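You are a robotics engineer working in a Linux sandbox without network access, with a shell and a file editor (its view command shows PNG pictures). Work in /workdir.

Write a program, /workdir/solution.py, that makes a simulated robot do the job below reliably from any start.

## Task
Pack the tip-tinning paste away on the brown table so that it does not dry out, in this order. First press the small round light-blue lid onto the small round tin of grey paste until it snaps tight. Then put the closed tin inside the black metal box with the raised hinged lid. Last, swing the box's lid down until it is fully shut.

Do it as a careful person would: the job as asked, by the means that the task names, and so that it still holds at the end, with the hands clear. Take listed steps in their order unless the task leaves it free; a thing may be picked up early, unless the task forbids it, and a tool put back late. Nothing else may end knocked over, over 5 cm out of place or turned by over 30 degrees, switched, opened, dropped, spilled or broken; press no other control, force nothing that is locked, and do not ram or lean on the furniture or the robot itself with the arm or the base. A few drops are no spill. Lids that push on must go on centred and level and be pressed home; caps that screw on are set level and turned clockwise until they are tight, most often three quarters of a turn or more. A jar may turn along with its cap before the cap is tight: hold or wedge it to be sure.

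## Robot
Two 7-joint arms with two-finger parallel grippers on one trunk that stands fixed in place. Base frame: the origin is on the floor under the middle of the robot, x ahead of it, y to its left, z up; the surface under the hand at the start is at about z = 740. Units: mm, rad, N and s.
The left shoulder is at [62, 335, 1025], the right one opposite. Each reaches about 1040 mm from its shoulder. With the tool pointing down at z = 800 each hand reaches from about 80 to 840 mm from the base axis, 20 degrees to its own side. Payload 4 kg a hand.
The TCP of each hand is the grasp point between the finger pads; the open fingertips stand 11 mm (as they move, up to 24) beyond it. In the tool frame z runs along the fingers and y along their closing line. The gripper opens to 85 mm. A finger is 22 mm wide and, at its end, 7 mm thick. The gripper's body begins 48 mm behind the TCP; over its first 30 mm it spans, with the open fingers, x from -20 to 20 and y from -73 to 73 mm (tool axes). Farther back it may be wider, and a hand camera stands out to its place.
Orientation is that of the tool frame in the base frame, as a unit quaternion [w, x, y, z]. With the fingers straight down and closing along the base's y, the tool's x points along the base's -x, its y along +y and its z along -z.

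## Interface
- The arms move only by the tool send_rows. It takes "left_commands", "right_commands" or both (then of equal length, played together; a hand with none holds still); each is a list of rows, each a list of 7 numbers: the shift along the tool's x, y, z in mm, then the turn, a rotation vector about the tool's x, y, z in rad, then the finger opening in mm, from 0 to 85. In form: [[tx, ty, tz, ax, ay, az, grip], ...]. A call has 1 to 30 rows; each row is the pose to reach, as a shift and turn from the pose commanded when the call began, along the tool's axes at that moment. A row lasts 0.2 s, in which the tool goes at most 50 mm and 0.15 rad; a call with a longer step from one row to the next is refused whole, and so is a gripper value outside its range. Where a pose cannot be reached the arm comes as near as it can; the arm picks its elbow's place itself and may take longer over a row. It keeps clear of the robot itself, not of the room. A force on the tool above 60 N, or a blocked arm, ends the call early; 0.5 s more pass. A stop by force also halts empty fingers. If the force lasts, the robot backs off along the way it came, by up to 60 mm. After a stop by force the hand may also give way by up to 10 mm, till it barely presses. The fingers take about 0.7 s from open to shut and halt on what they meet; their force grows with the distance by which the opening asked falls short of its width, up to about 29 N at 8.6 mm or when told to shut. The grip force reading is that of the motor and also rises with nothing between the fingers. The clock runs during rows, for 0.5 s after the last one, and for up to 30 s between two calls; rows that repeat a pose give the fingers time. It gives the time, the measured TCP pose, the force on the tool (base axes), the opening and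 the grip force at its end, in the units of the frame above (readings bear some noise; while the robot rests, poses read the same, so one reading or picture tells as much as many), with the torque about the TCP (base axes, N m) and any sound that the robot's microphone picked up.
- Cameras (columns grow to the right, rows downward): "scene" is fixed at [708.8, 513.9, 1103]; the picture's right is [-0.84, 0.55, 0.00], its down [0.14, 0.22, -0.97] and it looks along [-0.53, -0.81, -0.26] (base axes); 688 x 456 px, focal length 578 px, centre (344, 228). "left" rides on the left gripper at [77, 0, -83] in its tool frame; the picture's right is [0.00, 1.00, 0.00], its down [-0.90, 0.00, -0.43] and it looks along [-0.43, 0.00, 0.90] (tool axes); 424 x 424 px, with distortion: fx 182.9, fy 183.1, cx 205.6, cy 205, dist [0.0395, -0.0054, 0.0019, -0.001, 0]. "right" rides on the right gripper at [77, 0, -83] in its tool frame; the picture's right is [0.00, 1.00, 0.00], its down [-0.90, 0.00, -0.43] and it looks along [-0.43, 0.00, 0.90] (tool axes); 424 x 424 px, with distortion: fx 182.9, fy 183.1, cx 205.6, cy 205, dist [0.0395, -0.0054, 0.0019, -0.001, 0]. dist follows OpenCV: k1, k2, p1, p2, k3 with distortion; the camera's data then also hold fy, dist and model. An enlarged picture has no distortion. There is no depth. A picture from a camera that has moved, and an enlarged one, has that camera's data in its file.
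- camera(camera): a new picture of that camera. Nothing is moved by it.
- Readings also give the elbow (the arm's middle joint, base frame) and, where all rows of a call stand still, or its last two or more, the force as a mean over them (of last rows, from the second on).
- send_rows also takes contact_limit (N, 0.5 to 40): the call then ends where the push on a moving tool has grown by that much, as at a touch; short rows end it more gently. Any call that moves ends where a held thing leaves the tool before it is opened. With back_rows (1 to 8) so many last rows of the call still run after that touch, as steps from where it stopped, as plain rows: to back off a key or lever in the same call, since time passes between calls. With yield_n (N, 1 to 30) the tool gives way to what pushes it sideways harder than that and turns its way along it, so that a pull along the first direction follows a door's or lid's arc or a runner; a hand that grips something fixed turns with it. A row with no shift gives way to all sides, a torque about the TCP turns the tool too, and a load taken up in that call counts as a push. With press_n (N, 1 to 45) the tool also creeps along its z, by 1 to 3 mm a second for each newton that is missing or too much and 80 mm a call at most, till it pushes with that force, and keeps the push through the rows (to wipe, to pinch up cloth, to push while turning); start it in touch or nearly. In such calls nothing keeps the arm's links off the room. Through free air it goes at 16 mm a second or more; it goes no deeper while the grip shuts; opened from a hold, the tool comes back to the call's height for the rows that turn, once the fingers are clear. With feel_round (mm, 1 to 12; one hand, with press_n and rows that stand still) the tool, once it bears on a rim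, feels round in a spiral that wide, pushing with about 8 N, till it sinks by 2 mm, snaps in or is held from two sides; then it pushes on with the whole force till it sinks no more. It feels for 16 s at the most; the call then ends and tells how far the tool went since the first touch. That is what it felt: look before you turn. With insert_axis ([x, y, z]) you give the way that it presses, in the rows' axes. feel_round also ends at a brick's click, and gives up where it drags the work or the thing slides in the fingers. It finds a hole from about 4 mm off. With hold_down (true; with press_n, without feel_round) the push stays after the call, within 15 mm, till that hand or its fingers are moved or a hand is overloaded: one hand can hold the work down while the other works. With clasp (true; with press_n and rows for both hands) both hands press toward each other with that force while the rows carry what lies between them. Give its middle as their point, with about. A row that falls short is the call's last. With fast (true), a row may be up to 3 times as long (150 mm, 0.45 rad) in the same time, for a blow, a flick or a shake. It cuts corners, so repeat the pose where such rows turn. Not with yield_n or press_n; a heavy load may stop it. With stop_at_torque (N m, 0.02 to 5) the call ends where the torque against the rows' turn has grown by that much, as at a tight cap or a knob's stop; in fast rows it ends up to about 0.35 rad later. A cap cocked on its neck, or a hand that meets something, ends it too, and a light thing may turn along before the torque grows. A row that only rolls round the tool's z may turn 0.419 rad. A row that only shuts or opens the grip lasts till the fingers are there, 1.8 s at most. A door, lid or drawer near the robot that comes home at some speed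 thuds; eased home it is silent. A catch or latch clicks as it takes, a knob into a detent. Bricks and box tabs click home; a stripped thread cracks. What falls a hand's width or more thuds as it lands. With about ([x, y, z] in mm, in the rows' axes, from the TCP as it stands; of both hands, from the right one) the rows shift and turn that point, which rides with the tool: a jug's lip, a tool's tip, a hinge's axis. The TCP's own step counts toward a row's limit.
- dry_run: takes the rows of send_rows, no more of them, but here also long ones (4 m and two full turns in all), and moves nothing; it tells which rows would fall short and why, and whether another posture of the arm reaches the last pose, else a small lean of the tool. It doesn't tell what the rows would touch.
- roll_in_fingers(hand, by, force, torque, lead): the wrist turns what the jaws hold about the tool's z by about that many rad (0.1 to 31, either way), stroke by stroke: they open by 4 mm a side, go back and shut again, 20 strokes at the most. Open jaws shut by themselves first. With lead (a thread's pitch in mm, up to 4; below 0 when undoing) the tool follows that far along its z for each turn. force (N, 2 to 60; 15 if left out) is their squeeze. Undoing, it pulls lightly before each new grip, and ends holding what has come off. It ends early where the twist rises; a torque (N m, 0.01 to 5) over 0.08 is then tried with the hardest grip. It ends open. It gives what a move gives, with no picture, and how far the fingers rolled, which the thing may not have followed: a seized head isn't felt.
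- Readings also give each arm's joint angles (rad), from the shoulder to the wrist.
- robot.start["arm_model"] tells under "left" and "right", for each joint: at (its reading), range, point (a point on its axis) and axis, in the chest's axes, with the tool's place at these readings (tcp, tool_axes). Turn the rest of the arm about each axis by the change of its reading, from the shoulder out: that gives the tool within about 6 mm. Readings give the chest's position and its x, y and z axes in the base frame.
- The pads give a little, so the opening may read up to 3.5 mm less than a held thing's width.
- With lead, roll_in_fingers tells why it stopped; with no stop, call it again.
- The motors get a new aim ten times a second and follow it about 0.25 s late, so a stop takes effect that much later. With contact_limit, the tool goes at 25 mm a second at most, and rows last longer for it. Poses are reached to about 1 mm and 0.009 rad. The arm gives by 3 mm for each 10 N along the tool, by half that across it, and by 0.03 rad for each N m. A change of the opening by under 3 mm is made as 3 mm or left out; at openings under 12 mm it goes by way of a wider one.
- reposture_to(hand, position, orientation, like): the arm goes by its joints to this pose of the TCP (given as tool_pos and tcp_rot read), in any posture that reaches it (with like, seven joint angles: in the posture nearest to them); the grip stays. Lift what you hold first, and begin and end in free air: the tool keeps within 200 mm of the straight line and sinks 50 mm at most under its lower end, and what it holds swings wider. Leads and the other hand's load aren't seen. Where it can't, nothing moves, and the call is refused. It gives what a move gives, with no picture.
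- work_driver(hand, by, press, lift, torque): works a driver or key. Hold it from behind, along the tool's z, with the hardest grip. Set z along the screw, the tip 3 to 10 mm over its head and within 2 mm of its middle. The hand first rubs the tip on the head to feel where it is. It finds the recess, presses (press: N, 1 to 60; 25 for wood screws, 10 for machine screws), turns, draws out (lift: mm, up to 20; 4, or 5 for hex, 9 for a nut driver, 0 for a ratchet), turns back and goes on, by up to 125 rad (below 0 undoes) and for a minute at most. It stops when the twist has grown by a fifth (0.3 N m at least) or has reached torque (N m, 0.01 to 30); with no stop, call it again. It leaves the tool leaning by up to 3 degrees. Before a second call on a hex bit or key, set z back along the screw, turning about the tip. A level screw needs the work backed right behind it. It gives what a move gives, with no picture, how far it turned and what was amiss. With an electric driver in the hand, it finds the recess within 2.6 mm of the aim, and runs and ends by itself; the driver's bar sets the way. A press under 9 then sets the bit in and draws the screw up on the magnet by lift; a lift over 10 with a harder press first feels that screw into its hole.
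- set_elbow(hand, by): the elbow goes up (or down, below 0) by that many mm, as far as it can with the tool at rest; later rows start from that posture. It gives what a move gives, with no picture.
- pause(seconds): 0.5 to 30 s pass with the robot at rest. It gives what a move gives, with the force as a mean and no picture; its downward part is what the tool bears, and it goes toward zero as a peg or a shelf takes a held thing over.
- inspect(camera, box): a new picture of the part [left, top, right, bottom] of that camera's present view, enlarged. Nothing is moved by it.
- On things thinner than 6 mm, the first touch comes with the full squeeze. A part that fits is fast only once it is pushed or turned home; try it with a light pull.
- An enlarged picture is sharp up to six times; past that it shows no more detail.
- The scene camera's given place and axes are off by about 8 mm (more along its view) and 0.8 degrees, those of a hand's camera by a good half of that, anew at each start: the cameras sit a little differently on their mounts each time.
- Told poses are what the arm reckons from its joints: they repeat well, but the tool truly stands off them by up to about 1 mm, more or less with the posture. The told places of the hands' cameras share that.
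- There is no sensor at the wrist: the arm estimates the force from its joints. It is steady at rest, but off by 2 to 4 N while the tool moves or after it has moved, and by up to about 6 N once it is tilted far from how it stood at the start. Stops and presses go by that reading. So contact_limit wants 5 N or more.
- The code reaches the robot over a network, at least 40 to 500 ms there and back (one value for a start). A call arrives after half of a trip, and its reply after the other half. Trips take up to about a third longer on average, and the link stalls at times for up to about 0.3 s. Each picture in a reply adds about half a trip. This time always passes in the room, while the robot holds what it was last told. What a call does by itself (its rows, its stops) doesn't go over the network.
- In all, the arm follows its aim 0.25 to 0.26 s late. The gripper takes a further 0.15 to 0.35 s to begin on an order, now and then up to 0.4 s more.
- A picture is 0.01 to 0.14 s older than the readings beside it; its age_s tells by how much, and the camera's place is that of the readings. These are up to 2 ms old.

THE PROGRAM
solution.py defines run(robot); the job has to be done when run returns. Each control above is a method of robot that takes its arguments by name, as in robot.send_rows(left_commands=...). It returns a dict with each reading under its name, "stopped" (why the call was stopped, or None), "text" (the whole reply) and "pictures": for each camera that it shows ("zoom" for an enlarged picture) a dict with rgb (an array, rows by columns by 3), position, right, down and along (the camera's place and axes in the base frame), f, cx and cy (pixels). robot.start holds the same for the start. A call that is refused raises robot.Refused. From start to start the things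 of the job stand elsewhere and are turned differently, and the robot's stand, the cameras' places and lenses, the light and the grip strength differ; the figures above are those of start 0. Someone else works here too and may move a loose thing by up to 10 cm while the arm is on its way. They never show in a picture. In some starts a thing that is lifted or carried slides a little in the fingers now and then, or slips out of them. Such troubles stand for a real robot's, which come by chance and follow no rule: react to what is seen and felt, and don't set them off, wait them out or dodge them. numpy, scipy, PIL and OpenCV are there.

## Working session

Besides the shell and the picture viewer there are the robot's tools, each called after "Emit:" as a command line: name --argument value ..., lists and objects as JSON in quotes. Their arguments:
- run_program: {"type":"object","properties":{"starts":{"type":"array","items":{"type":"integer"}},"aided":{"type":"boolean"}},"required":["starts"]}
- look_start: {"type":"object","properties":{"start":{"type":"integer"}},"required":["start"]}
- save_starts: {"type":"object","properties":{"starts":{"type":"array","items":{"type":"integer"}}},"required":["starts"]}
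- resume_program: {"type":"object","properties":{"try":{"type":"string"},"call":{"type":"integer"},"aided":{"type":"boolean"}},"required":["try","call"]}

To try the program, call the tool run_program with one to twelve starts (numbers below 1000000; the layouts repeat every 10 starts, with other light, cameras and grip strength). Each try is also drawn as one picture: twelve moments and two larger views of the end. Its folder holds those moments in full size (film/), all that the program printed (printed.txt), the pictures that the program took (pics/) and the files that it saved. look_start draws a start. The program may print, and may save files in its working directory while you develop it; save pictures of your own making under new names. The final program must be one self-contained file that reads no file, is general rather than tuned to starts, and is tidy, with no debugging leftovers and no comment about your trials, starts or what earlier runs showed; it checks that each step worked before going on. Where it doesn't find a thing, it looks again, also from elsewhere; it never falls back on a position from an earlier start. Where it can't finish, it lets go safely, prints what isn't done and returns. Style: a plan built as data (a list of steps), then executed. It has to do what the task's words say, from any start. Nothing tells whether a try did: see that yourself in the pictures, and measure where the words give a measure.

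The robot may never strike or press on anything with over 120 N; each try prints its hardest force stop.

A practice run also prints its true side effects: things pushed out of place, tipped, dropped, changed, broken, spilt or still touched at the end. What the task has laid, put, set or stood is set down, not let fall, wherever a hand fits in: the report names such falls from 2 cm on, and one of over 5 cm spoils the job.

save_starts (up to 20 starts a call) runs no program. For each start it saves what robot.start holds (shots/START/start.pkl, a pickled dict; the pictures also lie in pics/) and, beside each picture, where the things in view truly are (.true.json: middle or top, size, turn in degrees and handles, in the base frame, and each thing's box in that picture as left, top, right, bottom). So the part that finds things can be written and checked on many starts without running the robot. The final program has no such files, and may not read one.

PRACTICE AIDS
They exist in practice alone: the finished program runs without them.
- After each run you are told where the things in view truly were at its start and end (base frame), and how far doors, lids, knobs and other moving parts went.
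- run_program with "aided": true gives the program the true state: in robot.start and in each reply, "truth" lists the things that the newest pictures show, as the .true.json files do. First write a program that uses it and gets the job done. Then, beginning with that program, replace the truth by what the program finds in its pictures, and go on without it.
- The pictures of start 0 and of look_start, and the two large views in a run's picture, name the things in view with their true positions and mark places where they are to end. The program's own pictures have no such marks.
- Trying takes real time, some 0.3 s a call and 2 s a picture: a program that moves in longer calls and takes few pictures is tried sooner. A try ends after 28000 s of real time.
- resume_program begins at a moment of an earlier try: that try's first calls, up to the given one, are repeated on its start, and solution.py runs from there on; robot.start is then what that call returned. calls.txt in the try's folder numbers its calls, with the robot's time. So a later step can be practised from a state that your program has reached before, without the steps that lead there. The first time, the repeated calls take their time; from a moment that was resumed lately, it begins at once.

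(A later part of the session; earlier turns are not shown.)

```bash
cd /workdir && cat src/h_job.py
```

```text
# ---------------------------------------------------------------- the job

YAWS = np.radians(np.arange(-240.0, 240.0, 5.0))
ANY_FLAP = np.linspace(0.0, FLAP_OPEN, 5)
CLOSED, STOWED, SHUT_AWAY = "the lid pressed onto the tin", "the closed tin put into the box", "the box shut"


class Job:
    """What is known about the table, and the skills from which the steps are made."""

    def __init__(self, robot):
        self.readings = dict(robot.start)
        self.arms = {hand: Arm(robot, hand, self.readings) for hand in HANDS}
        self.scene = Camera(robot, "scene", SCENE_DOUBT)
        self.arm = None                 # the arm at work
        self.table = TABLE_GUESS
        self.box, self.box_doubt = None, np.inf
        self.tops = {}                  # the middle of the top of the "lid" and of the open "tin"
        self.free_spot = None           # near here a held thing can be put back
        self.hang = 0.0                 # how far the held thing's underside is below the TCP
        self.label_depth = None         # how far below the TCP its label was seen at that hang
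        self.done = set()
        self.setbacks = []
        self.stuck = False              # the same setback has come twice in a row

    @property
    def hover(self):
        return self.table + HOVER

    @property
    def thickness(self):
        """The height of what the hand takes by the lid: the lid alone, or the closed tin."""
        return CLOSED_HEIGHT if CLOSED in self.done else LID_HEIGHT

    def resting_top(self, name, place):
        """The height of a thing's top if it lies flat at that place."""
        ground = self.table + (BOX_FLOOR if self.box and self.box.contains(place) else 0)
        return ground + (TIN_HEIGHT if name == "tin" else self.thickness)

    def is_raised(self, top):
        """Whether the lid, with its top there, lies on something."""
        return top[2] > self.resting_top("lid", top) + 3

    def note_setback(self, trouble):
        print(f"setback: {trouble}")
        self.stuck = self.setbacks[-1:] == [str(trouble)]
        self.setbacks.append(str(trouble))

    # Looking.

    def look(self):
        cameras = [arm.camera for arm in self.arms.values()] + [self.scene]
        return {camera: camera.view() for camera in cameras}

    def locate_box(self, views, any_flap=False):
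        """Fit the box near its last place, else anywhere in reach; whether it was found."""
        spheres = robot_spheres(self.readings)
        views = [BoxView(view, spheres, camera.doubt) for camera, view in views.items()]
        old, fits = self.box, []
        flaps = ANY_FLAP if any_flap else [old.flap if old else FLAP_OPEN]
        if old:
            kept = [fit_box(views, old._replace(flap=flap, table=self.table)) for flap in flaps]
            places = level_grid(old.middle * (1, 1, 0), 126, 14).reshape(-1, 3)
            guesses = search_box(views, places, old.facing + np.radians(np.arange(-45, 46, 15)), flaps, self.table)
            fits = [fit._replace(merit=fit.merit + 0.15) for fit in kept]
            fits += [fit_box(views, guess) for guess in guesses[:4]]
        if max((fit.merit for fit in fits), default=-1) < 0.15:
            places = level_grid(np.array([480.0, 0.0, 0.0]), 560, 18).reshape(-1, 3)
            guesses = search_box(views, places[in_reach(places)], np.arange(24) * np.pi / 12, flaps, self.table)
            fits += [fit_box(views, guess) for guess in guesses[:10]]
        best = max(fits, key=lambda fit: fit.merit)
        if best.merit < 0.15:
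            return False
        moved = not old or box_shift(old, best.box) > 4 * best.doubt
        if moved or best.doubt < 1.5 * self.box_doubt:
            self.box, self.box_doubt = best.box, best.doubt if moved else min(best.doubt, self.box_doubt)
            if best.doubt < 8:
                self.scene.mount_error = self.scene.mount_error - best.slips[-1]
                self.scene.doubt = CHECKED_SCENE_DOUBT
        return True

    def watch_box(self, any_flap=False):
        """Look at the box again; whether it now stands elsewhere."""
        old = self.box
        if not self.locate_box(self.look(), any_flap):
            raise Trouble("the box is out of sight")
        return box_shift(old, self.box) > 8

    def note(self, name, sighting, camera):
        """Only a checked camera from nearby tells a thing's height; else it is taken to lie flat."""
        top, flat = sighting.top, self.resting_top(name, sighting.top)
        trusted = camera.checked and np.linalg.norm(top - sighting.view.position) < 380
        if not trusted or abs(top[2] - flat) < 3:
            top = sighting.view.on_plane(top, UP * flat)
        if name == "lid" or camera.checked or name not in self.tops or apart(top, self.tops[name]) > 25:
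            self.tops[name] = top

    def locate_round_things(self, views, names):
        """Take a closer look at the likeliest spots in the hands' views; gives the names of the things found."""
        spots = []
        for camera, view in views.items():
            for score, place in round_spots(view, self.table) if names and camera is not self.scene else []:
                held = [view.on_plane(arm.pose[:3] - 18 * UP, place) for arm in self.arms.values() if arm.holding]
                if all(apart(place, lid) > 24 for lid in held):
                    spots.append((min(score, 1) + 0.5 * camera.checked, place, camera))
        found = {}
        for _, place, camera in sorted(spots, key=lambda spot: -spot[0])[:9]:
            if not names <= set(found) and all(apart(place, other) > 22 for other in found.values()):
                name, sighting = identify(camera.zoom(place, 40), place)
                if sighting and name not in found:
                    found[name] = place
                    if name in names:
                        self.note(name, sighting, camera)
        return names & set(found)

    def survey(self, names, any_flap=False):
        """Find the box and the named things; for what isn't seen, look again from elsewhere."""
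        missing, first = {"box", *names}, len(self.setbacks) % len(LOOKOUTS)
        lookouts = [(None, None)] * (not self.stuck) + LOOKOUTS[first:] + LOOKOUTS[:first]
        self.stuck = False
        for hand, lookout in lookouts:
            if hand:
                self.use(hand).set_opening(WIDE_OPEN)
                self.arm.fly(np.array(lookout), self.hover)
            views = self.look()
            if "box" in missing and self.locate_box(views, any_flap):
                missing.remove("box")
            missing -= self.locate_round_things(views, missing - {"box"})
            if missing == {"tin"} and self.is_raised(self.tops["lid"]):
                if "tin" not in self.tops or apart(*self.tops.values()) > 2 * LID_RADIUS:
                    self.tops["tin"] = self.tops["lid"] - UP * LID_HEIGHT
                return
            if missing == {"lid"} and CLOSED in self.done and self.tin_in_box():
                self.tops["lid"] = self.box.middle
                return
            if not missing:
                return
        raise Trouble("not found: the " + " and the ".join(sorted(missing)))

    def tin_in_box(self):
        """Look into the box from straight above, for the tin's label or, if it fell in, for its bare metal."""
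        arm = self.use(self.hand_for(self.box.middle, self.box.middle))
        above = [[pose_at(self.box.middle - tool_axes(yaw) @ CAMERA_PLACE, self.hover, yaw)] for yaw in YAWS]
        arm.fly(self.choose(Ways(np.array(above)), arm.pose[3])[0], self.hover)
        if self.watch_box():
            raise Trouble("the box has been moved")
        top = self.box.middle + UP * (BOX_FLOOR + CLOSED_HEIGHT)
        view = arm.camera.zoom(top, 85)
        lid = sight_lid(view, top, 42, 12)
        return self.box.contains(lid.top) if lid else glints_inside(view, self.box)

    def measure(self, name, reach=12.0):
        """Measure a thing from where the hand is."""
        sighting = self.arm.camera.sight(name, self.tops[name], reach)
        if not sighting:
            raise Trouble(f"the {name} is not where it was")
        self.tops[name] = sighting.top
        return sighting

    def check_camera(self, name):
        """With the hand over a thing, see it from three sides to learn how the hand's camera is mounted."""
        arm, start, height = self.arm, self.arm.pose, self.tops[name][2]
        if arm.camera.checked:
            return
        sightings, inward = [self.measure(name)], -np.sign(wrist_angle(arm.hand, start)) or 1
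        for pose in start + np.outer([0.9, 1.8, -0.9, 2.7], [0, 0, 0, inward]):
            if in_range(arm.hand, pose):
                arm.go(pose)
                sightings += filter(None, [arm.camera.sight(name, self.tops[name])])
            if len(sightings) == 3:
                self.tops[name] = arm.camera.check_mount(sightings, height)
                return
        raise Trouble(f"the {name} doesn't show from three sides")

    def check_hold(self):
        if not self.arm.holding:
            raise Trouble("the hand has lost its hold")

    def watch_hold(self):
        """See how the held thing sits, and follow it if it has slid down.

        Gives its label's middle from the TCP, in the tool's axes, and its tilt; None if the label doesn't show.
        """
        self.check_hold()
        position, axes = tool_frame(self.readings, self.arm.hand)
        guess = position - UP * (self.hang - self.thickness)
        sighting = fit_ring(self.arm.camera.zoom(guess, 30), LABEL_EDGE, guess, 10, 8, TILTS)
        if sighting.seen < 0.6:
            return None
        offset = (sighting.top - position) @ axes
        if self.label_depth is None:
            self.label_depth = offset[2]
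        elif abs(offset[2] - self.label_depth) > 1:
            self.hang, self.label_depth = self.hang + offset[2] - self.label_depth, offset[2]
        return offset, tilt_of(-sighting.normal @ axes)

    # Moving.

    def use(self, hand):
        """Work with that hand; the other one gets out of the way and watches."""
        other = self.arms[OTHER[hand]]
        parking = np.array(PARKING[other.hand])
        if np.abs(other.pose - parking).max() > 3:
            other.fly(parking, self.hover)
            other.set_opening(WIDE_OPEN)
        self.arm = self.arms[hand]
        return self.arm

    def hand_for(self, first, then):
        """The hand that best reaches both places, and at any rate the first; don't change lightly."""

        def awkwardness(hand):
            worst = strain(hand, [first, then]).max()
            return strain(hand, first) > 1, worst > 1, worst - 0.1 * (self.arms[hand] is self.arm)

        return min(HANDS, key=awkwardness)

    def choose(self, ways, near_yaw, penalty=0.0):
        """The poses of the option with most room and ease."""
        hand, options = self.arm.hand, ways.options
        room = room_for(hand, ways)
        twist = np.maximum(np.abs(wrist_angle(hand, options)).max(axis=1) - np.radians(125), 0)
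        cost = penalty + 2 * np.abs(options[:, 0, 3] - near_yaw) + 20 * twist - np.minimum(room, 30)
        if room.max() < TIGHTEST:
            raise Trouble("the hand has no room there")
        return options[np.where(room < min(room.max() - 1, TIGHT), np.inf, cost).argmin()]

    def columns(self, places, lowest, yaws=YAWS):
        """For each place and yaw, the poses on the way down to it."""
        heights = np.append(np.arange(lowest, self.hover - 40, 15), self.hover - 40)
        return np.array([[pose_at(place, z, yaw) for z in heights] for place in places for yaw in yaws])

    def ways_to_grip(self, yaws=YAWS):
        """Ways to get the fingers down beside the lid."""
        options = self.columns([self.tops["lid"]], self.table + fingertip(AROUND), yaws)
        return Ways(options, hand_spheres(AROUND), self.box.obstacles())

    def ways_to_seat(self):
        """Ways to stop short of the tin with the lid in hand, and then to lower it onto the tin."""
        tin, low = self.tops["tin"], self.table + GRIP_HEIGHT
        peeks = [[pose_at(tin - PEEK * heading(yaw), low + CARRY_LIFT, yaw)] for yaw in YAWS]
        options = np.concatenate([peeks, self.columns([tin], low + TIN_HEIGHT - 3)], axis=1)
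        return Ways(options, hand_spheres(RELEASE, holding=True), self.box.obstacles())

    def ways_to_draw(self, name):
        """Ways to get the leaning hand down at some distance from a thing, and to go in level to it."""
        top, low = self.tops[name], self.table + GRIP_HEIGHT
        options = []
        for yaw in YAWS[top[0] + DRAW * np.cos(YAWS) > min(top[0], NEAR_EDGE)]:
            inward = [pose_at(top + out * heading(yaw), low, yaw) for out in np.linspace(DRAW, 4.5, 6)]
            options.append(np.vstack([self.columns([inward[0]], low, [yaw])[0], inward]))
        blocks = self.box.obstacles()
        for other in set(self.tops) - {name} if CLOSED not in self.done else ():
            if apart(self.tops[other], top) > 2 * LID_RADIUS:
                blocks.append((self.tops[other], np.eye(3), np.full(3, LID_RADIUS)))
        return Ways(np.array(options), hand_spheres(AROUND, holding=True, lean=LEAN), blocks, LEAN)

    def draw_out(self, name):
        """Slide a thing away from the flap, with the hand leaning so that it gets there."""
        arm = self.arm
        way = self.choose(self.ways_to_draw(name), arm.pose[3])
        arm.fly(pose_at(way[0], self.hover, way[0, 3]), self.hover)
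        arm.set_opening(AROUND)
        self.check_camera(name)
        self.measure(name, reach=16)
        self.watch_box()
        way = self.choose(self.ways_to_draw(name), way[0, 3])
        outside, inside, yaw = way[0], way[-1], way[0, 3]
        arm.go(pose_at(outside, self.hover, yaw))
        arm.set_lean(LEAN)
        arm.creep(pose_at(outside, outside[2] + 12, yaw))
        if not arm.touch(pose_at(outside, outside[2] - 14, yaw)):
            raise Trouble("the fingers didn't find the table")
        outside[2] = inside[2] = arm.pose[2] + 4
        arm.go(outside)
        try:
            arm.creep(inside)
            arm.set_opening(GRIP)
        finally:
            arm.move([outside], 10.0, contact_limit=15)
            arm.set_opening(AROUND)
        self.tops[name] = np.append(outside[:2], self.tops[name][2])
        self.clear_hands()
        self.measure(name, reach=16)

    def grip_yaw(self, near_yaw, normal=UP, yaws=YAWS):
        """A yaw at which the lid stays in view and the fingers close across its slope and miss the open tin."""
        top, across = self.tops["lid"], np.zeros(3)
        if tilt_of(normal) > np.radians(4):
            across = normal
        elif CLOSED not in self.done and 3 < apart(top, self.tops["tin"]) < 60:
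            across = self.tops["tin"] - top
        askew = 80 * np.abs(np.sin(yaws - np.arctan2(across[1], across[0]))) * across.any()
        ways, sight_line = self.ways_to_grip(yaws), np.linspace((LID_RADIUS, 0, 0, 3), (*CAMERA_PLACE, 3), 16)
        hidden = 100 * (clearance(ways.options, sight_line, ways.blocks).min(axis=1) < 0)
        return self.choose(ways, near_yaw, askew + hidden)[0, 3]

    def reach_for_lid(self, near_yaw):
        """Bring the open fingers close above the lid, looking on the way; gives the last sighting and the yaw."""
        arm = self.arm
        near_yaw += (0.0, 1.0, -1.0)[len(self.setbacks) % 3]     # another view and another hold after a setback
        arm.fly(pose_at(self.tops["lid"], self.hover, self.grip_yaw(near_yaw)), self.hover)
        arm.set_opening(AROUND)
        self.check_camera("lid")
        lid = self.measure("lid", reach=16)
        self.watch_box()
        yaw = self.grip_yaw(near_yaw, lid.normal)
        arm.go(pose_at(lid.top, self.hover, yaw))
        arm.creep(arm.above(self.table + CLOSE_UP))
        self.watch_box()
        return self.measure("lid"), self.grip_yaw(yaw, yaws=np.array([yaw]))

    def pick_up(self, near_yaw):
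        """Grip the lid, or the closed tin by its lid, with the fingertips just off the table; whether it lay flat."""
        arm = self.arm
        lid, yaw = self.reach_for_lid(near_yaw)
        top, tips = lid.top, fingertip(AROUND)
        arm.creep(pose_at(top, self.table + CLOSE_UP, yaw), pose_at(top, self.table + tips + 14, yaw))
        felt = arm.touch(pose_at(top, self.table + tips - 14, yaw))
        ground = arm.pose[2] - tips
        if not felt or ground > top[2] - self.thickness + 3:
            raise Trouble("the fingers didn't come down beside the lid")
        if not self.box.contains(top):
            self.table = ground
        raised = self.is_raised(top)
        bottom = max(top[2] - self.thickness - 2, ground) if raised else ground
        arm.go(pose_at(top, bottom + GRIP_HEIGHT, yaw))
        if apart(self.measure("lid", reach=6).top, arm.pose) > 3.5:
            raise Trouble("the lid is off the middle between the fingers")
        arm.sounds = ""
        arm.set_opening(GRIP)
        self.hang, self.label_depth, self.free_spot = arm.pose[2] - bottom, None, top
        self.watch_hold()
        return not raised

    def carry_path(self, goal):
        """Poses to the goal's place and yaw: low over the table, and higher only where they must cross the box."""
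        start, spheres, blocks = self.arm.pose, hand_spheres(2 * LID_RADIUS, holding=True), self.box.obstacles()
        low = self.table + self.hang + CARRY_LIFT
        crossing = self.box.contains(start[:3]) or self.box.contains(goal[:3])
        z = self.table + self.hang + WALL_LIFT if crossing else low
        ends = pose_at(start, z, start[3]), pose_at(goal, z, goal[3])
        near_edge = min(start[0], goal[0], self.box.x - BOX_DEPTH / 2)
        route = low_route(self.arm.hand, *ends, spheres, blocks[:1] if crossing else blocks, near_edge)
        if route is None:
            return along(start, [*(pose_at(end, self.hover, end[3]) for end in ends), ends[1]], 20)
        path = np.vstack([ends[0], along(ends[0], route, 20)])
        lowered = path * (1, 1, 0, 1) + (0, 0, low, 0)
        count = 0 if self.box.contains(start[:3]) else np.cumprod(clearance(lowered, spheres, blocks) > 15).sum()
        return np.vstack([lowered[:count], path[max(count - 1, 0):]])

    def carry(self, find_goal):
        """Carry the held thing in short legs, and plan anew when it has slid or the box has been moved."""
        path = self.carry_path(find_goal())
        for _ in range(40):
            leg, hang = 9 if apart(path[:9], self.box.middle).min() > 150 else 4, self.hang
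            self.arm.go(*path[:leg], step=21)
            self.watch_hold()
            path = self.carry_path(find_goal()) if self.watch_box() or self.hang > hang else path[leg:]
            if not len(path):
                return
        raise Trouble("the box doesn't stay in one place")

    def hand_over_if_far(self, destination):
        """Where this arm can't reach the destination, the thing is to be left where both arms reach it."""
        if strain(self.arm.hand, destination) > 1:
            self.free_spot = HANDOVER
            raise Trouble("the other arm has to take over")

    def lower_and_release(self, ground):
        arm, contact = self.arm, ground + self.hang
        arm.creep(arm.above(min(contact + 11, arm.pose[2])))
        felt = arm.touch(arm.above(contact - 10))
        self.check_hold()
        if not felt:
            raise Trouble("nothing bears the held thing")
        arm.set_opening(RELEASE)
        self.tops["lid"] = np.append(arm.pose[:2], ground + self.thickness)
        arm.rise(self.hover)

    def put_back(self):
        """Set the held thing down near the free spot, clear of the box and the open tin."""

        def spot():
            places = level_grid(self.free_spot, 90, 30).reshape(-1, 3)
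            free = (distance_to([self.box.body_block()], places) > 35) & (places[:, 0] > self.free_spot[0] - 1)
            if CLOSED not in self.done:
                free &= apart(places, self.tops["tin"]) > 55
            if not free.any():
                raise Trouble("there is no free spot on the table")
            options = self.columns(places[free], self.table + self.hang)
            detour = np.abs(options[:, 0, :2] - self.free_spot[:2]) @ (0.4, 0.3)
            ways = Ways(options, hand_spheres(RELEASE, holding=True), self.box.obstacles())
            return self.choose(ways, self.arm.pose[3], detour)[0]

        self.carry(spot)
        self.lower_and_release(self.table)

    def clear_hands(self):
        """Leave nothing in the fingers, and raise the hand upright."""
        arm = self.arm
        if arm is None:
            return
        if arm.holding:
            try:
                self.put_back()
            except Trouble as trouble:
                print(f"setback while putting it back: {trouble}")
                if arm.holding:
                    arm.touch(arm.above(self.table + self.hang - 10))
        if arm.opening == GRIP:
            arm.set_opening(RELEASE)
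        arm.rise(self.hover)
        arm.set_lean(0.0)
```

```bash
cd /workdir && cat src/a_head.py src/i_steps.py
```

```text
"""Close the tin of tip-tinning paste, put it into the black box and shut the box.

Units are mm, rad and N, in the robot's base frame. The tool points down, so a tool pose is
(x, y, z, yaw), where yaw is the direction of the tool's x axis (the camera's side).
"""
from collections import namedtuple
from itertools import product
from types import SimpleNamespace

import cv2
import numpy as np
from numpy.lib.stride_tricks import sliding_window_view
from scipy import ndimage
from scipy.optimize import least_squares
from scipy.sparse import coo_matrix
from scipy.sparse.csgraph import dijkstra
from scipy.spatial.transform import Rotation

UP = np.array([0.0, 0.0, 1.0])
HANDS = ("left", "right")
OTHER = {"left": "right", "right": "left"}
TABLE_GUESS = 740.0
NEAR_EDGE = 320.0           # nothing is moved nearer to the robot than this, lest it leave the table

# The things.
LID_RADIUS, LID_HEIGHT, TIN_HEIGHT, CLOSED_HEIGHT = 17.5, 6.0, 9.8, 12.7
BOX_WIDTH, BOX_DEPTH, BOX_HEIGHT, BOX_FLOOR = 120.0, 100.0, 42.0, 4.0
FLAP_WIDTH, FLAP_LENGTH, FLAP_THICKNESS, FLAP_OPEN = 124.0, 103.0, 2.7, np.radians(100.0)

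# The robot.
SHOULDER = {"left": np.array([62.0, 335.0, 1025.0]), "right": np.array([62.0, -335.0, 1025.0])}
FAR_REACH, NEAR_REACH = 700.0, {765.0: 235.0, 885.0: 175.0}     # from the shoulder; the near one by height
WRIST_RANGE, WRIST_TO_TCP = np.radians(160.0), 310.0
CAMERA_PLACE = np.array([77.0, 0.0, -83.0])

# How far a camera may sit off its reckoned place: shifts and turns in its own axes.
HAND_DOUBT = np.array([5, 5, 9, 0.006, 0.006, 0.006])
SCENE_DOUBT = np.array([8, 8, 16, 0.014, 0.014, 0.014])
CHECKED_HAND_DOUBT = np.array([1, 1, 1.5, 0.003, 0.003, 0.003])
CHECKED_SCENE_DOUBT = np.array([3, 3, 5, 0.004, 0.004, 0.004])

# The moves. Heights are those of the TCP above the table; the hand clears the raised flap at HOVER.
HOVER, CLOSE_UP, GRIP_HEIGHT = 192.0, 65.0, 25.3
CARRY_LIFT, WALL_LIFT = 22.0, BOX_HEIGHT + 6.0
WIDE_OPEN, AROUND, RELEASE, GRIP, SHUT = 85.0, 50.0, 46.0, 20.0, 0.0
PEEK = 38.0                 # how far short of the tin the held lid stops, for the camera to see both
LEAN, DRAW = 0.55, 60.0     # how the hand leans, and how far it goes, to draw a thing out from beside the flap
TIGHT, TIGHTEST = 4.0, -3.0  # gaps to the box; the spheres that stand for the hand are a little too large
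PARKING = {"left": (330.0, 300.0, 1100.0, 1.9), "right": (330.0, -420.0, 1100.0, -1.9)}
LOOKOUTS = [("left", (430.0, 120.0, 1080.0, -2.6)), ("right", (430.0, -160.0, 1080.0, 2.6)),
            ("left", (540.0, 200.0, 1020.0, 1.4)), ("right", (540.0, -200.0, 1020.0, -1.4))]
HANDOVER = np.array([440.0, 0.0, TABLE_GUESS])


class Trouble(Exception):
    """Something did not go as planned; the step may be tried again."""


def wrap(angle):
    return (angle + np.pi) % (2 * np.pi) - np.pi


def heading(yaw):
    return np.array([np.cos(yaw), np.sin(yaw), 0.0])


def pose_at(place, z, yaw):
    return np.array([place[0], place[1], z, yaw])


def apart(a, b):
    """The distance between two points as seen from above."""
    return np.linalg.norm(np.subtract(a[..., :2], b[..., :2]), axis=-1)


def tilt_of(normal):
    return np.arccos(min(abs(normal[2]), 1.0))


def circle(count):
    angles = np.arange(count) * 2 * np.pi / count
    return np.column_stack([np.cos(angles), np.sin(angles), np.zeros(count)])


def leaning(lean):
    """The turn about the fingers' closing line that tilts the tool's top toward the camera's side."""
    return Rotation.from_rotvec([0.0, -lean, 0.0]).as_matrix()


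def tool_axes(yaw, lean=0.0):
    c, s = np.cos(yaw), np.sin(yaw)
    return np.array([[c, s, 0.0], [s, -c, 0.0], [0.0, 0.0, -1.0]]) @ leaning(lean)


def fingertip(opening):
    """How far the fingertips stand beyond the TCP."""
    return float(np.interp(opening, [0, 20, 35, 42, 48, 60, 85], [24.1, 24.1, 23.2, 22.4, 21.4, 18.8, 11.0]))


# ---------------------------------------------------------------- the steps

# The lid sinks over the tin's rim only within about a millimetre. These aims, in the tool's x and y,
# are tried in turn; they lean away from the camera, as the rim's glint seems nearer than the rim.
SEAT_AIMS = [(-0.6, -0.1), (-1.1, -0.1), (-0.1, -0.1), (-0.6, -0.6), (-0.6, 0.4)]
SNAP_FORCES = (12, 17, 22, 28, 36, 45)
LATCH_FORCES = (6, 9, 13, 18, 25, 34, 45)


def find_lid_and_tin(job):
    job.survey({"lid", "tin"})


def make_room(job, name, partner, ways):
    """Draw a thing out if it lies too near to the flap for the upright hand."""
    best = job.hand_for(job.tops[name], partner)
    for hand in (best, OTHER[best]) * 2:
        if room_for(best, ways()).max() < TIGHT and room_for(hand, job.ways_to_draw(name)).max() >= TIGHTEST:
            job.use(hand)
            job.draw_out(name)


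def make_room_at_tin(job):
    make_room(job, "tin", job.tops["lid"], job.ways_to_seat)


def pick_up_lid(job):
    make_room(job, "lid", job.tops["tin"], job.ways_to_grip)
    arm = job.use(job.hand_for(job.tops["lid"], job.tops["tin"]))
    if not job.pick_up(arm.pose[3]):
        raise Trouble("the lid has to be laid flat and taken anew")


def bring_lid_to_tin(job):
    """Stop just short of the tin, so that the camera sees it past the held lid."""
    arm = job.arm
    for _ in range(3):
        job.hand_over_if_far(job.tops["tin"])
        job.carry(lambda: job.choose(job.ways_to_seat(), arm.pose[3])[0])
        tin = arm.camera.sight("tin", job.tops["tin"], reach=18)
        if tin:
            job.tops["tin"] = job.free_spot = tin.top
            return
        if not job.locate_round_things(job.look(), {"tin"}):
            break
    raise Trouble("the tin is not where it was")


def seat_lid(job):
    """Lower the lid centred onto the tin; if it stands on the rim, lift it, look again and aim anew."""
    arm, yaw = job.arm, job.arm.pose[3]
    for aim in SEAT_AIMS:
        height = job.table + job.hang + CARRY_LIFT
        peek = pose_at(job.tops["tin"] - PEEK * heading(yaw), height, yaw)
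        if apart(peek, arm.pose) > 8:
            arm.go(arm.above(height), peek, step=15)
        hold = job.watch_hold()
        if not hold or abs(hold[0][0]) > 5 or hold[1] > np.radians(2.5):
            raise Trouble("the lid doesn't sit straight in the fingers")
        offset, rim = hold[0], job.table + job.hang + TIN_HEIGHT
        tin = job.measure("tin")
        place = tin.view.on_plane(tin.top, UP * (rim - offset[2] - LID_HEIGHT)) + tool_axes(yaw) @ ((*aim, 0) - offset)
        arm.go(pose_at(place, height, yaw), step=15)
        arm.creep(pose_at(place, rim + 3.5, yaw))
        felt = arm.touch(pose_at(place, rim - 6, yaw), step=1.0)
        job.check_hold()
        if felt and arm.pose[2] < rim - 0.7:
            return
    raise Trouble("the lid doesn't find the tin")


def snap_lid(job):
    """Press while the lid is held; if it slides up between the fingers, press on its middle with their tips."""
    arm, seat = job.arm, job.arm.pose
    if arm.press_until("snap", SNAP_FORCES):
        job.done.add(CLOSED)
    elif arm.holding and arm.pose[2] > seat[2] - 2:
        raise Trouble("the lid doesn't snap")
    arm.set_opening(RELEASE)
    job.tops["lid"] = np.append(arm.pose[:2], job.table + CLOSED_HEIGHT)
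    arm.go(arm.above(job.table + CLOSE_UP), step=15)
    if CLOSED not in job.done:
        top, home = level_lid(job), job.table + CLOSED_HEIGHT + fingertip(SHUT)
        arm.set_opening(SHUT)
        arm.creep(pose_at(top, job.table + CLOSE_UP, seat[3]), pose_at(top, home + 10, seat[3]))
        if not (arm.touch(pose_at(top, home - 6, seat[3]), step=1.0) and arm.press_until("snap", SNAP_FORCES)):
            raise Trouble("the lid doesn't snap")
        job.done.add(CLOSED)
        arm.go(arm.above(job.table + CLOSE_UP), step=15)
        arm.set_opening(RELEASE)


def level_lid(job):
    """Look at the lid on the tin; gives the middle of its top."""
    lid = job.measure("lid")
    if tilt_of(lid.normal) > np.radians(5) or lid.top[2] < job.table + TIN_HEIGHT:
        job.done.discard(CLOSED)
        raise Trouble("the lid doesn't lie level on the tin")
    return lid.top


def find_closed_tin(job):
    job.survey({"lid"})


def spot_in_box(job):
    """The pose for setting the tin down in the box, with room to the walls and the flap."""
    box = job.box
    places = [box.middle + box.front * ahead + box.side * aside for ahead in (0, 8, 16) for aside in (-14, 0, 14)]
    options = job.columns(places, job.table + BOX_FLOOR + fingertip(RELEASE) + 2)
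    ways = Ways(options, hand_spheres(RELEASE, holding=True), box.obstacles())
    return job.choose(ways, job.arm.pose[3], 0.15 * apart(options[:, 0], box.middle))[0]


def pick_up_tin(job):
    if not job.box.contains(job.tops["lid"]):
        make_room(job, "lid", job.box.middle, job.ways_to_grip)
        arm = job.use(job.hand_for(job.tops["lid"], job.box.middle))
        job.pick_up(spot_in_box(job)[3] if strain(arm.hand, job.box.middle) < 1 else arm.pose[3])


def set_tin_into_box(job):
    if job.arm.holding:
        job.hand_over_if_far(job.box.middle + job.box.front * 8)
        job.carry(lambda: spot_in_box(job))
        job.lower_and_release(job.table + BOX_FLOOR)


def check_tin_in_box(job):
    if not job.tin_in_box():
        raise Trouble("the tin is not in the box")


def swing_poses(box, yaw):
    """The fingertips' way: down behind the flap, then round the hinge till the flap lies on its catch."""
    angles = np.append(np.arange(max(box.flap, FLAP_OPEN) + 0.1, 0.2, -0.09), 0.17)
    arc = [box.hinge + box.front * (85 * np.cos(a) - 11) + UP * (85 * np.sin(a) + fingertip(SHUT)) for a in angles]
    behind = arc[0] - box.front * 14 * np.sin(angles[0]) + UP * 14 * max(np.cos(angles[0]), 0)
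    return np.array([pose_at(point, point[2], yaw) for point in (behind, *arc)])


def reach_over_flap(job):
    """Bring the shut fingers above the start of their way; where that is too far off, the hand leans outward."""
    arm = job.arm
    lean = -LEAN if strain(arm.hand, swing_poses(job.box, 0.0)).max() > 1 else 0.0
    ways = Ways(np.array([swing_poses(job.box, yaw) for yaw in YAWS]), lean=lean)
    way = job.choose(ways, arm.pose[3], 20 * np.abs(np.sin(YAWS - job.box.facing)))
    above = pose_at(way[0], job.hover, way[0, 3])
    arm.fly(as_upright(above, lean), job.hover)
    arm.set_lean(lean)
    arm.go(above)
    return way


def swing_flap(job):
    job.survey(set(), any_flap=True)
    way = swing_poses(job.box, 0.0)
    if strain(job.arm.hand, way).max() > 1:
        job.use(job.hand_for(way[-1], way[0]))
    arm = job.arm
    arm.set_opening(SHUT)
    for _ in range(4):
        way = reach_over_flap(job)
        if job.watch_box():
            continue
        arm.creep(way[0])
        if not job.watch_box():
            arm.go(*way[1:], step=10)
            arm.set_lean(0.0)
            return
    raise Trouble("the box doesn't stay in one place")


def latch_flap(job):
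    arm = job.arm
    job.watch_box(any_flap=True)
    box, yaw = job.box, arm.pose[3]
    if box.flap > np.radians(25):
        raise Trouble("the box's lid is still up")
    spot, home = box.hinge + box.front * 80, box.hinge[2] + FLAP_THICKNESS + fingertip(SHUT)
    arm.creep(pose_at(spot, arm.pose[2], yaw))
    if not arm.touch(pose_at(spot, home - 4, yaw)):
        raise Trouble("the fingers have missed the box's lid")
    clicked = arm.press_until("click", LATCH_FORCES)
    if arm.pose[2] > home + (2.5 if clicked else 1.0):
        raise Trouble("the box's lid doesn't latch")


# Each stage is a goal and the steps that lead to it. After a setback the stage begins again.
PLAN = [
    (CLOSED, [find_lid_and_tin, make_room_at_tin, pick_up_lid, bring_lid_to_tin, seat_lid, snap_lid, level_lid]),
    (STOWED, [find_closed_tin, pick_up_tin, set_tin_into_box, check_tin_in_box]),
    (SHUT_AWAY, [swing_flap, latch_flap]),
]
MOST_SETBACKS = 20


def run(robot):
    job = Job(robot)
    for goal, steps in PLAN:
        while goal not in job.done and len(job.setbacks) < MOST_SETBACKS:
            try:
                job.clear_hands()
                for step in steps:
                    step(job)
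                job.done.add(goal)
            except (Trouble, robot.Refused) as trouble:
                job.note_setback(trouble)
    try:
        job.clear_hands()
    except (Trouble, robot.Refused) as trouble:
        print(f"the hand could not be cleared: {trouble}")
    for goal, _ in PLAN:
        print(f"done: {goal}" if goal in job.done else f"NOT done: {goal}")
```

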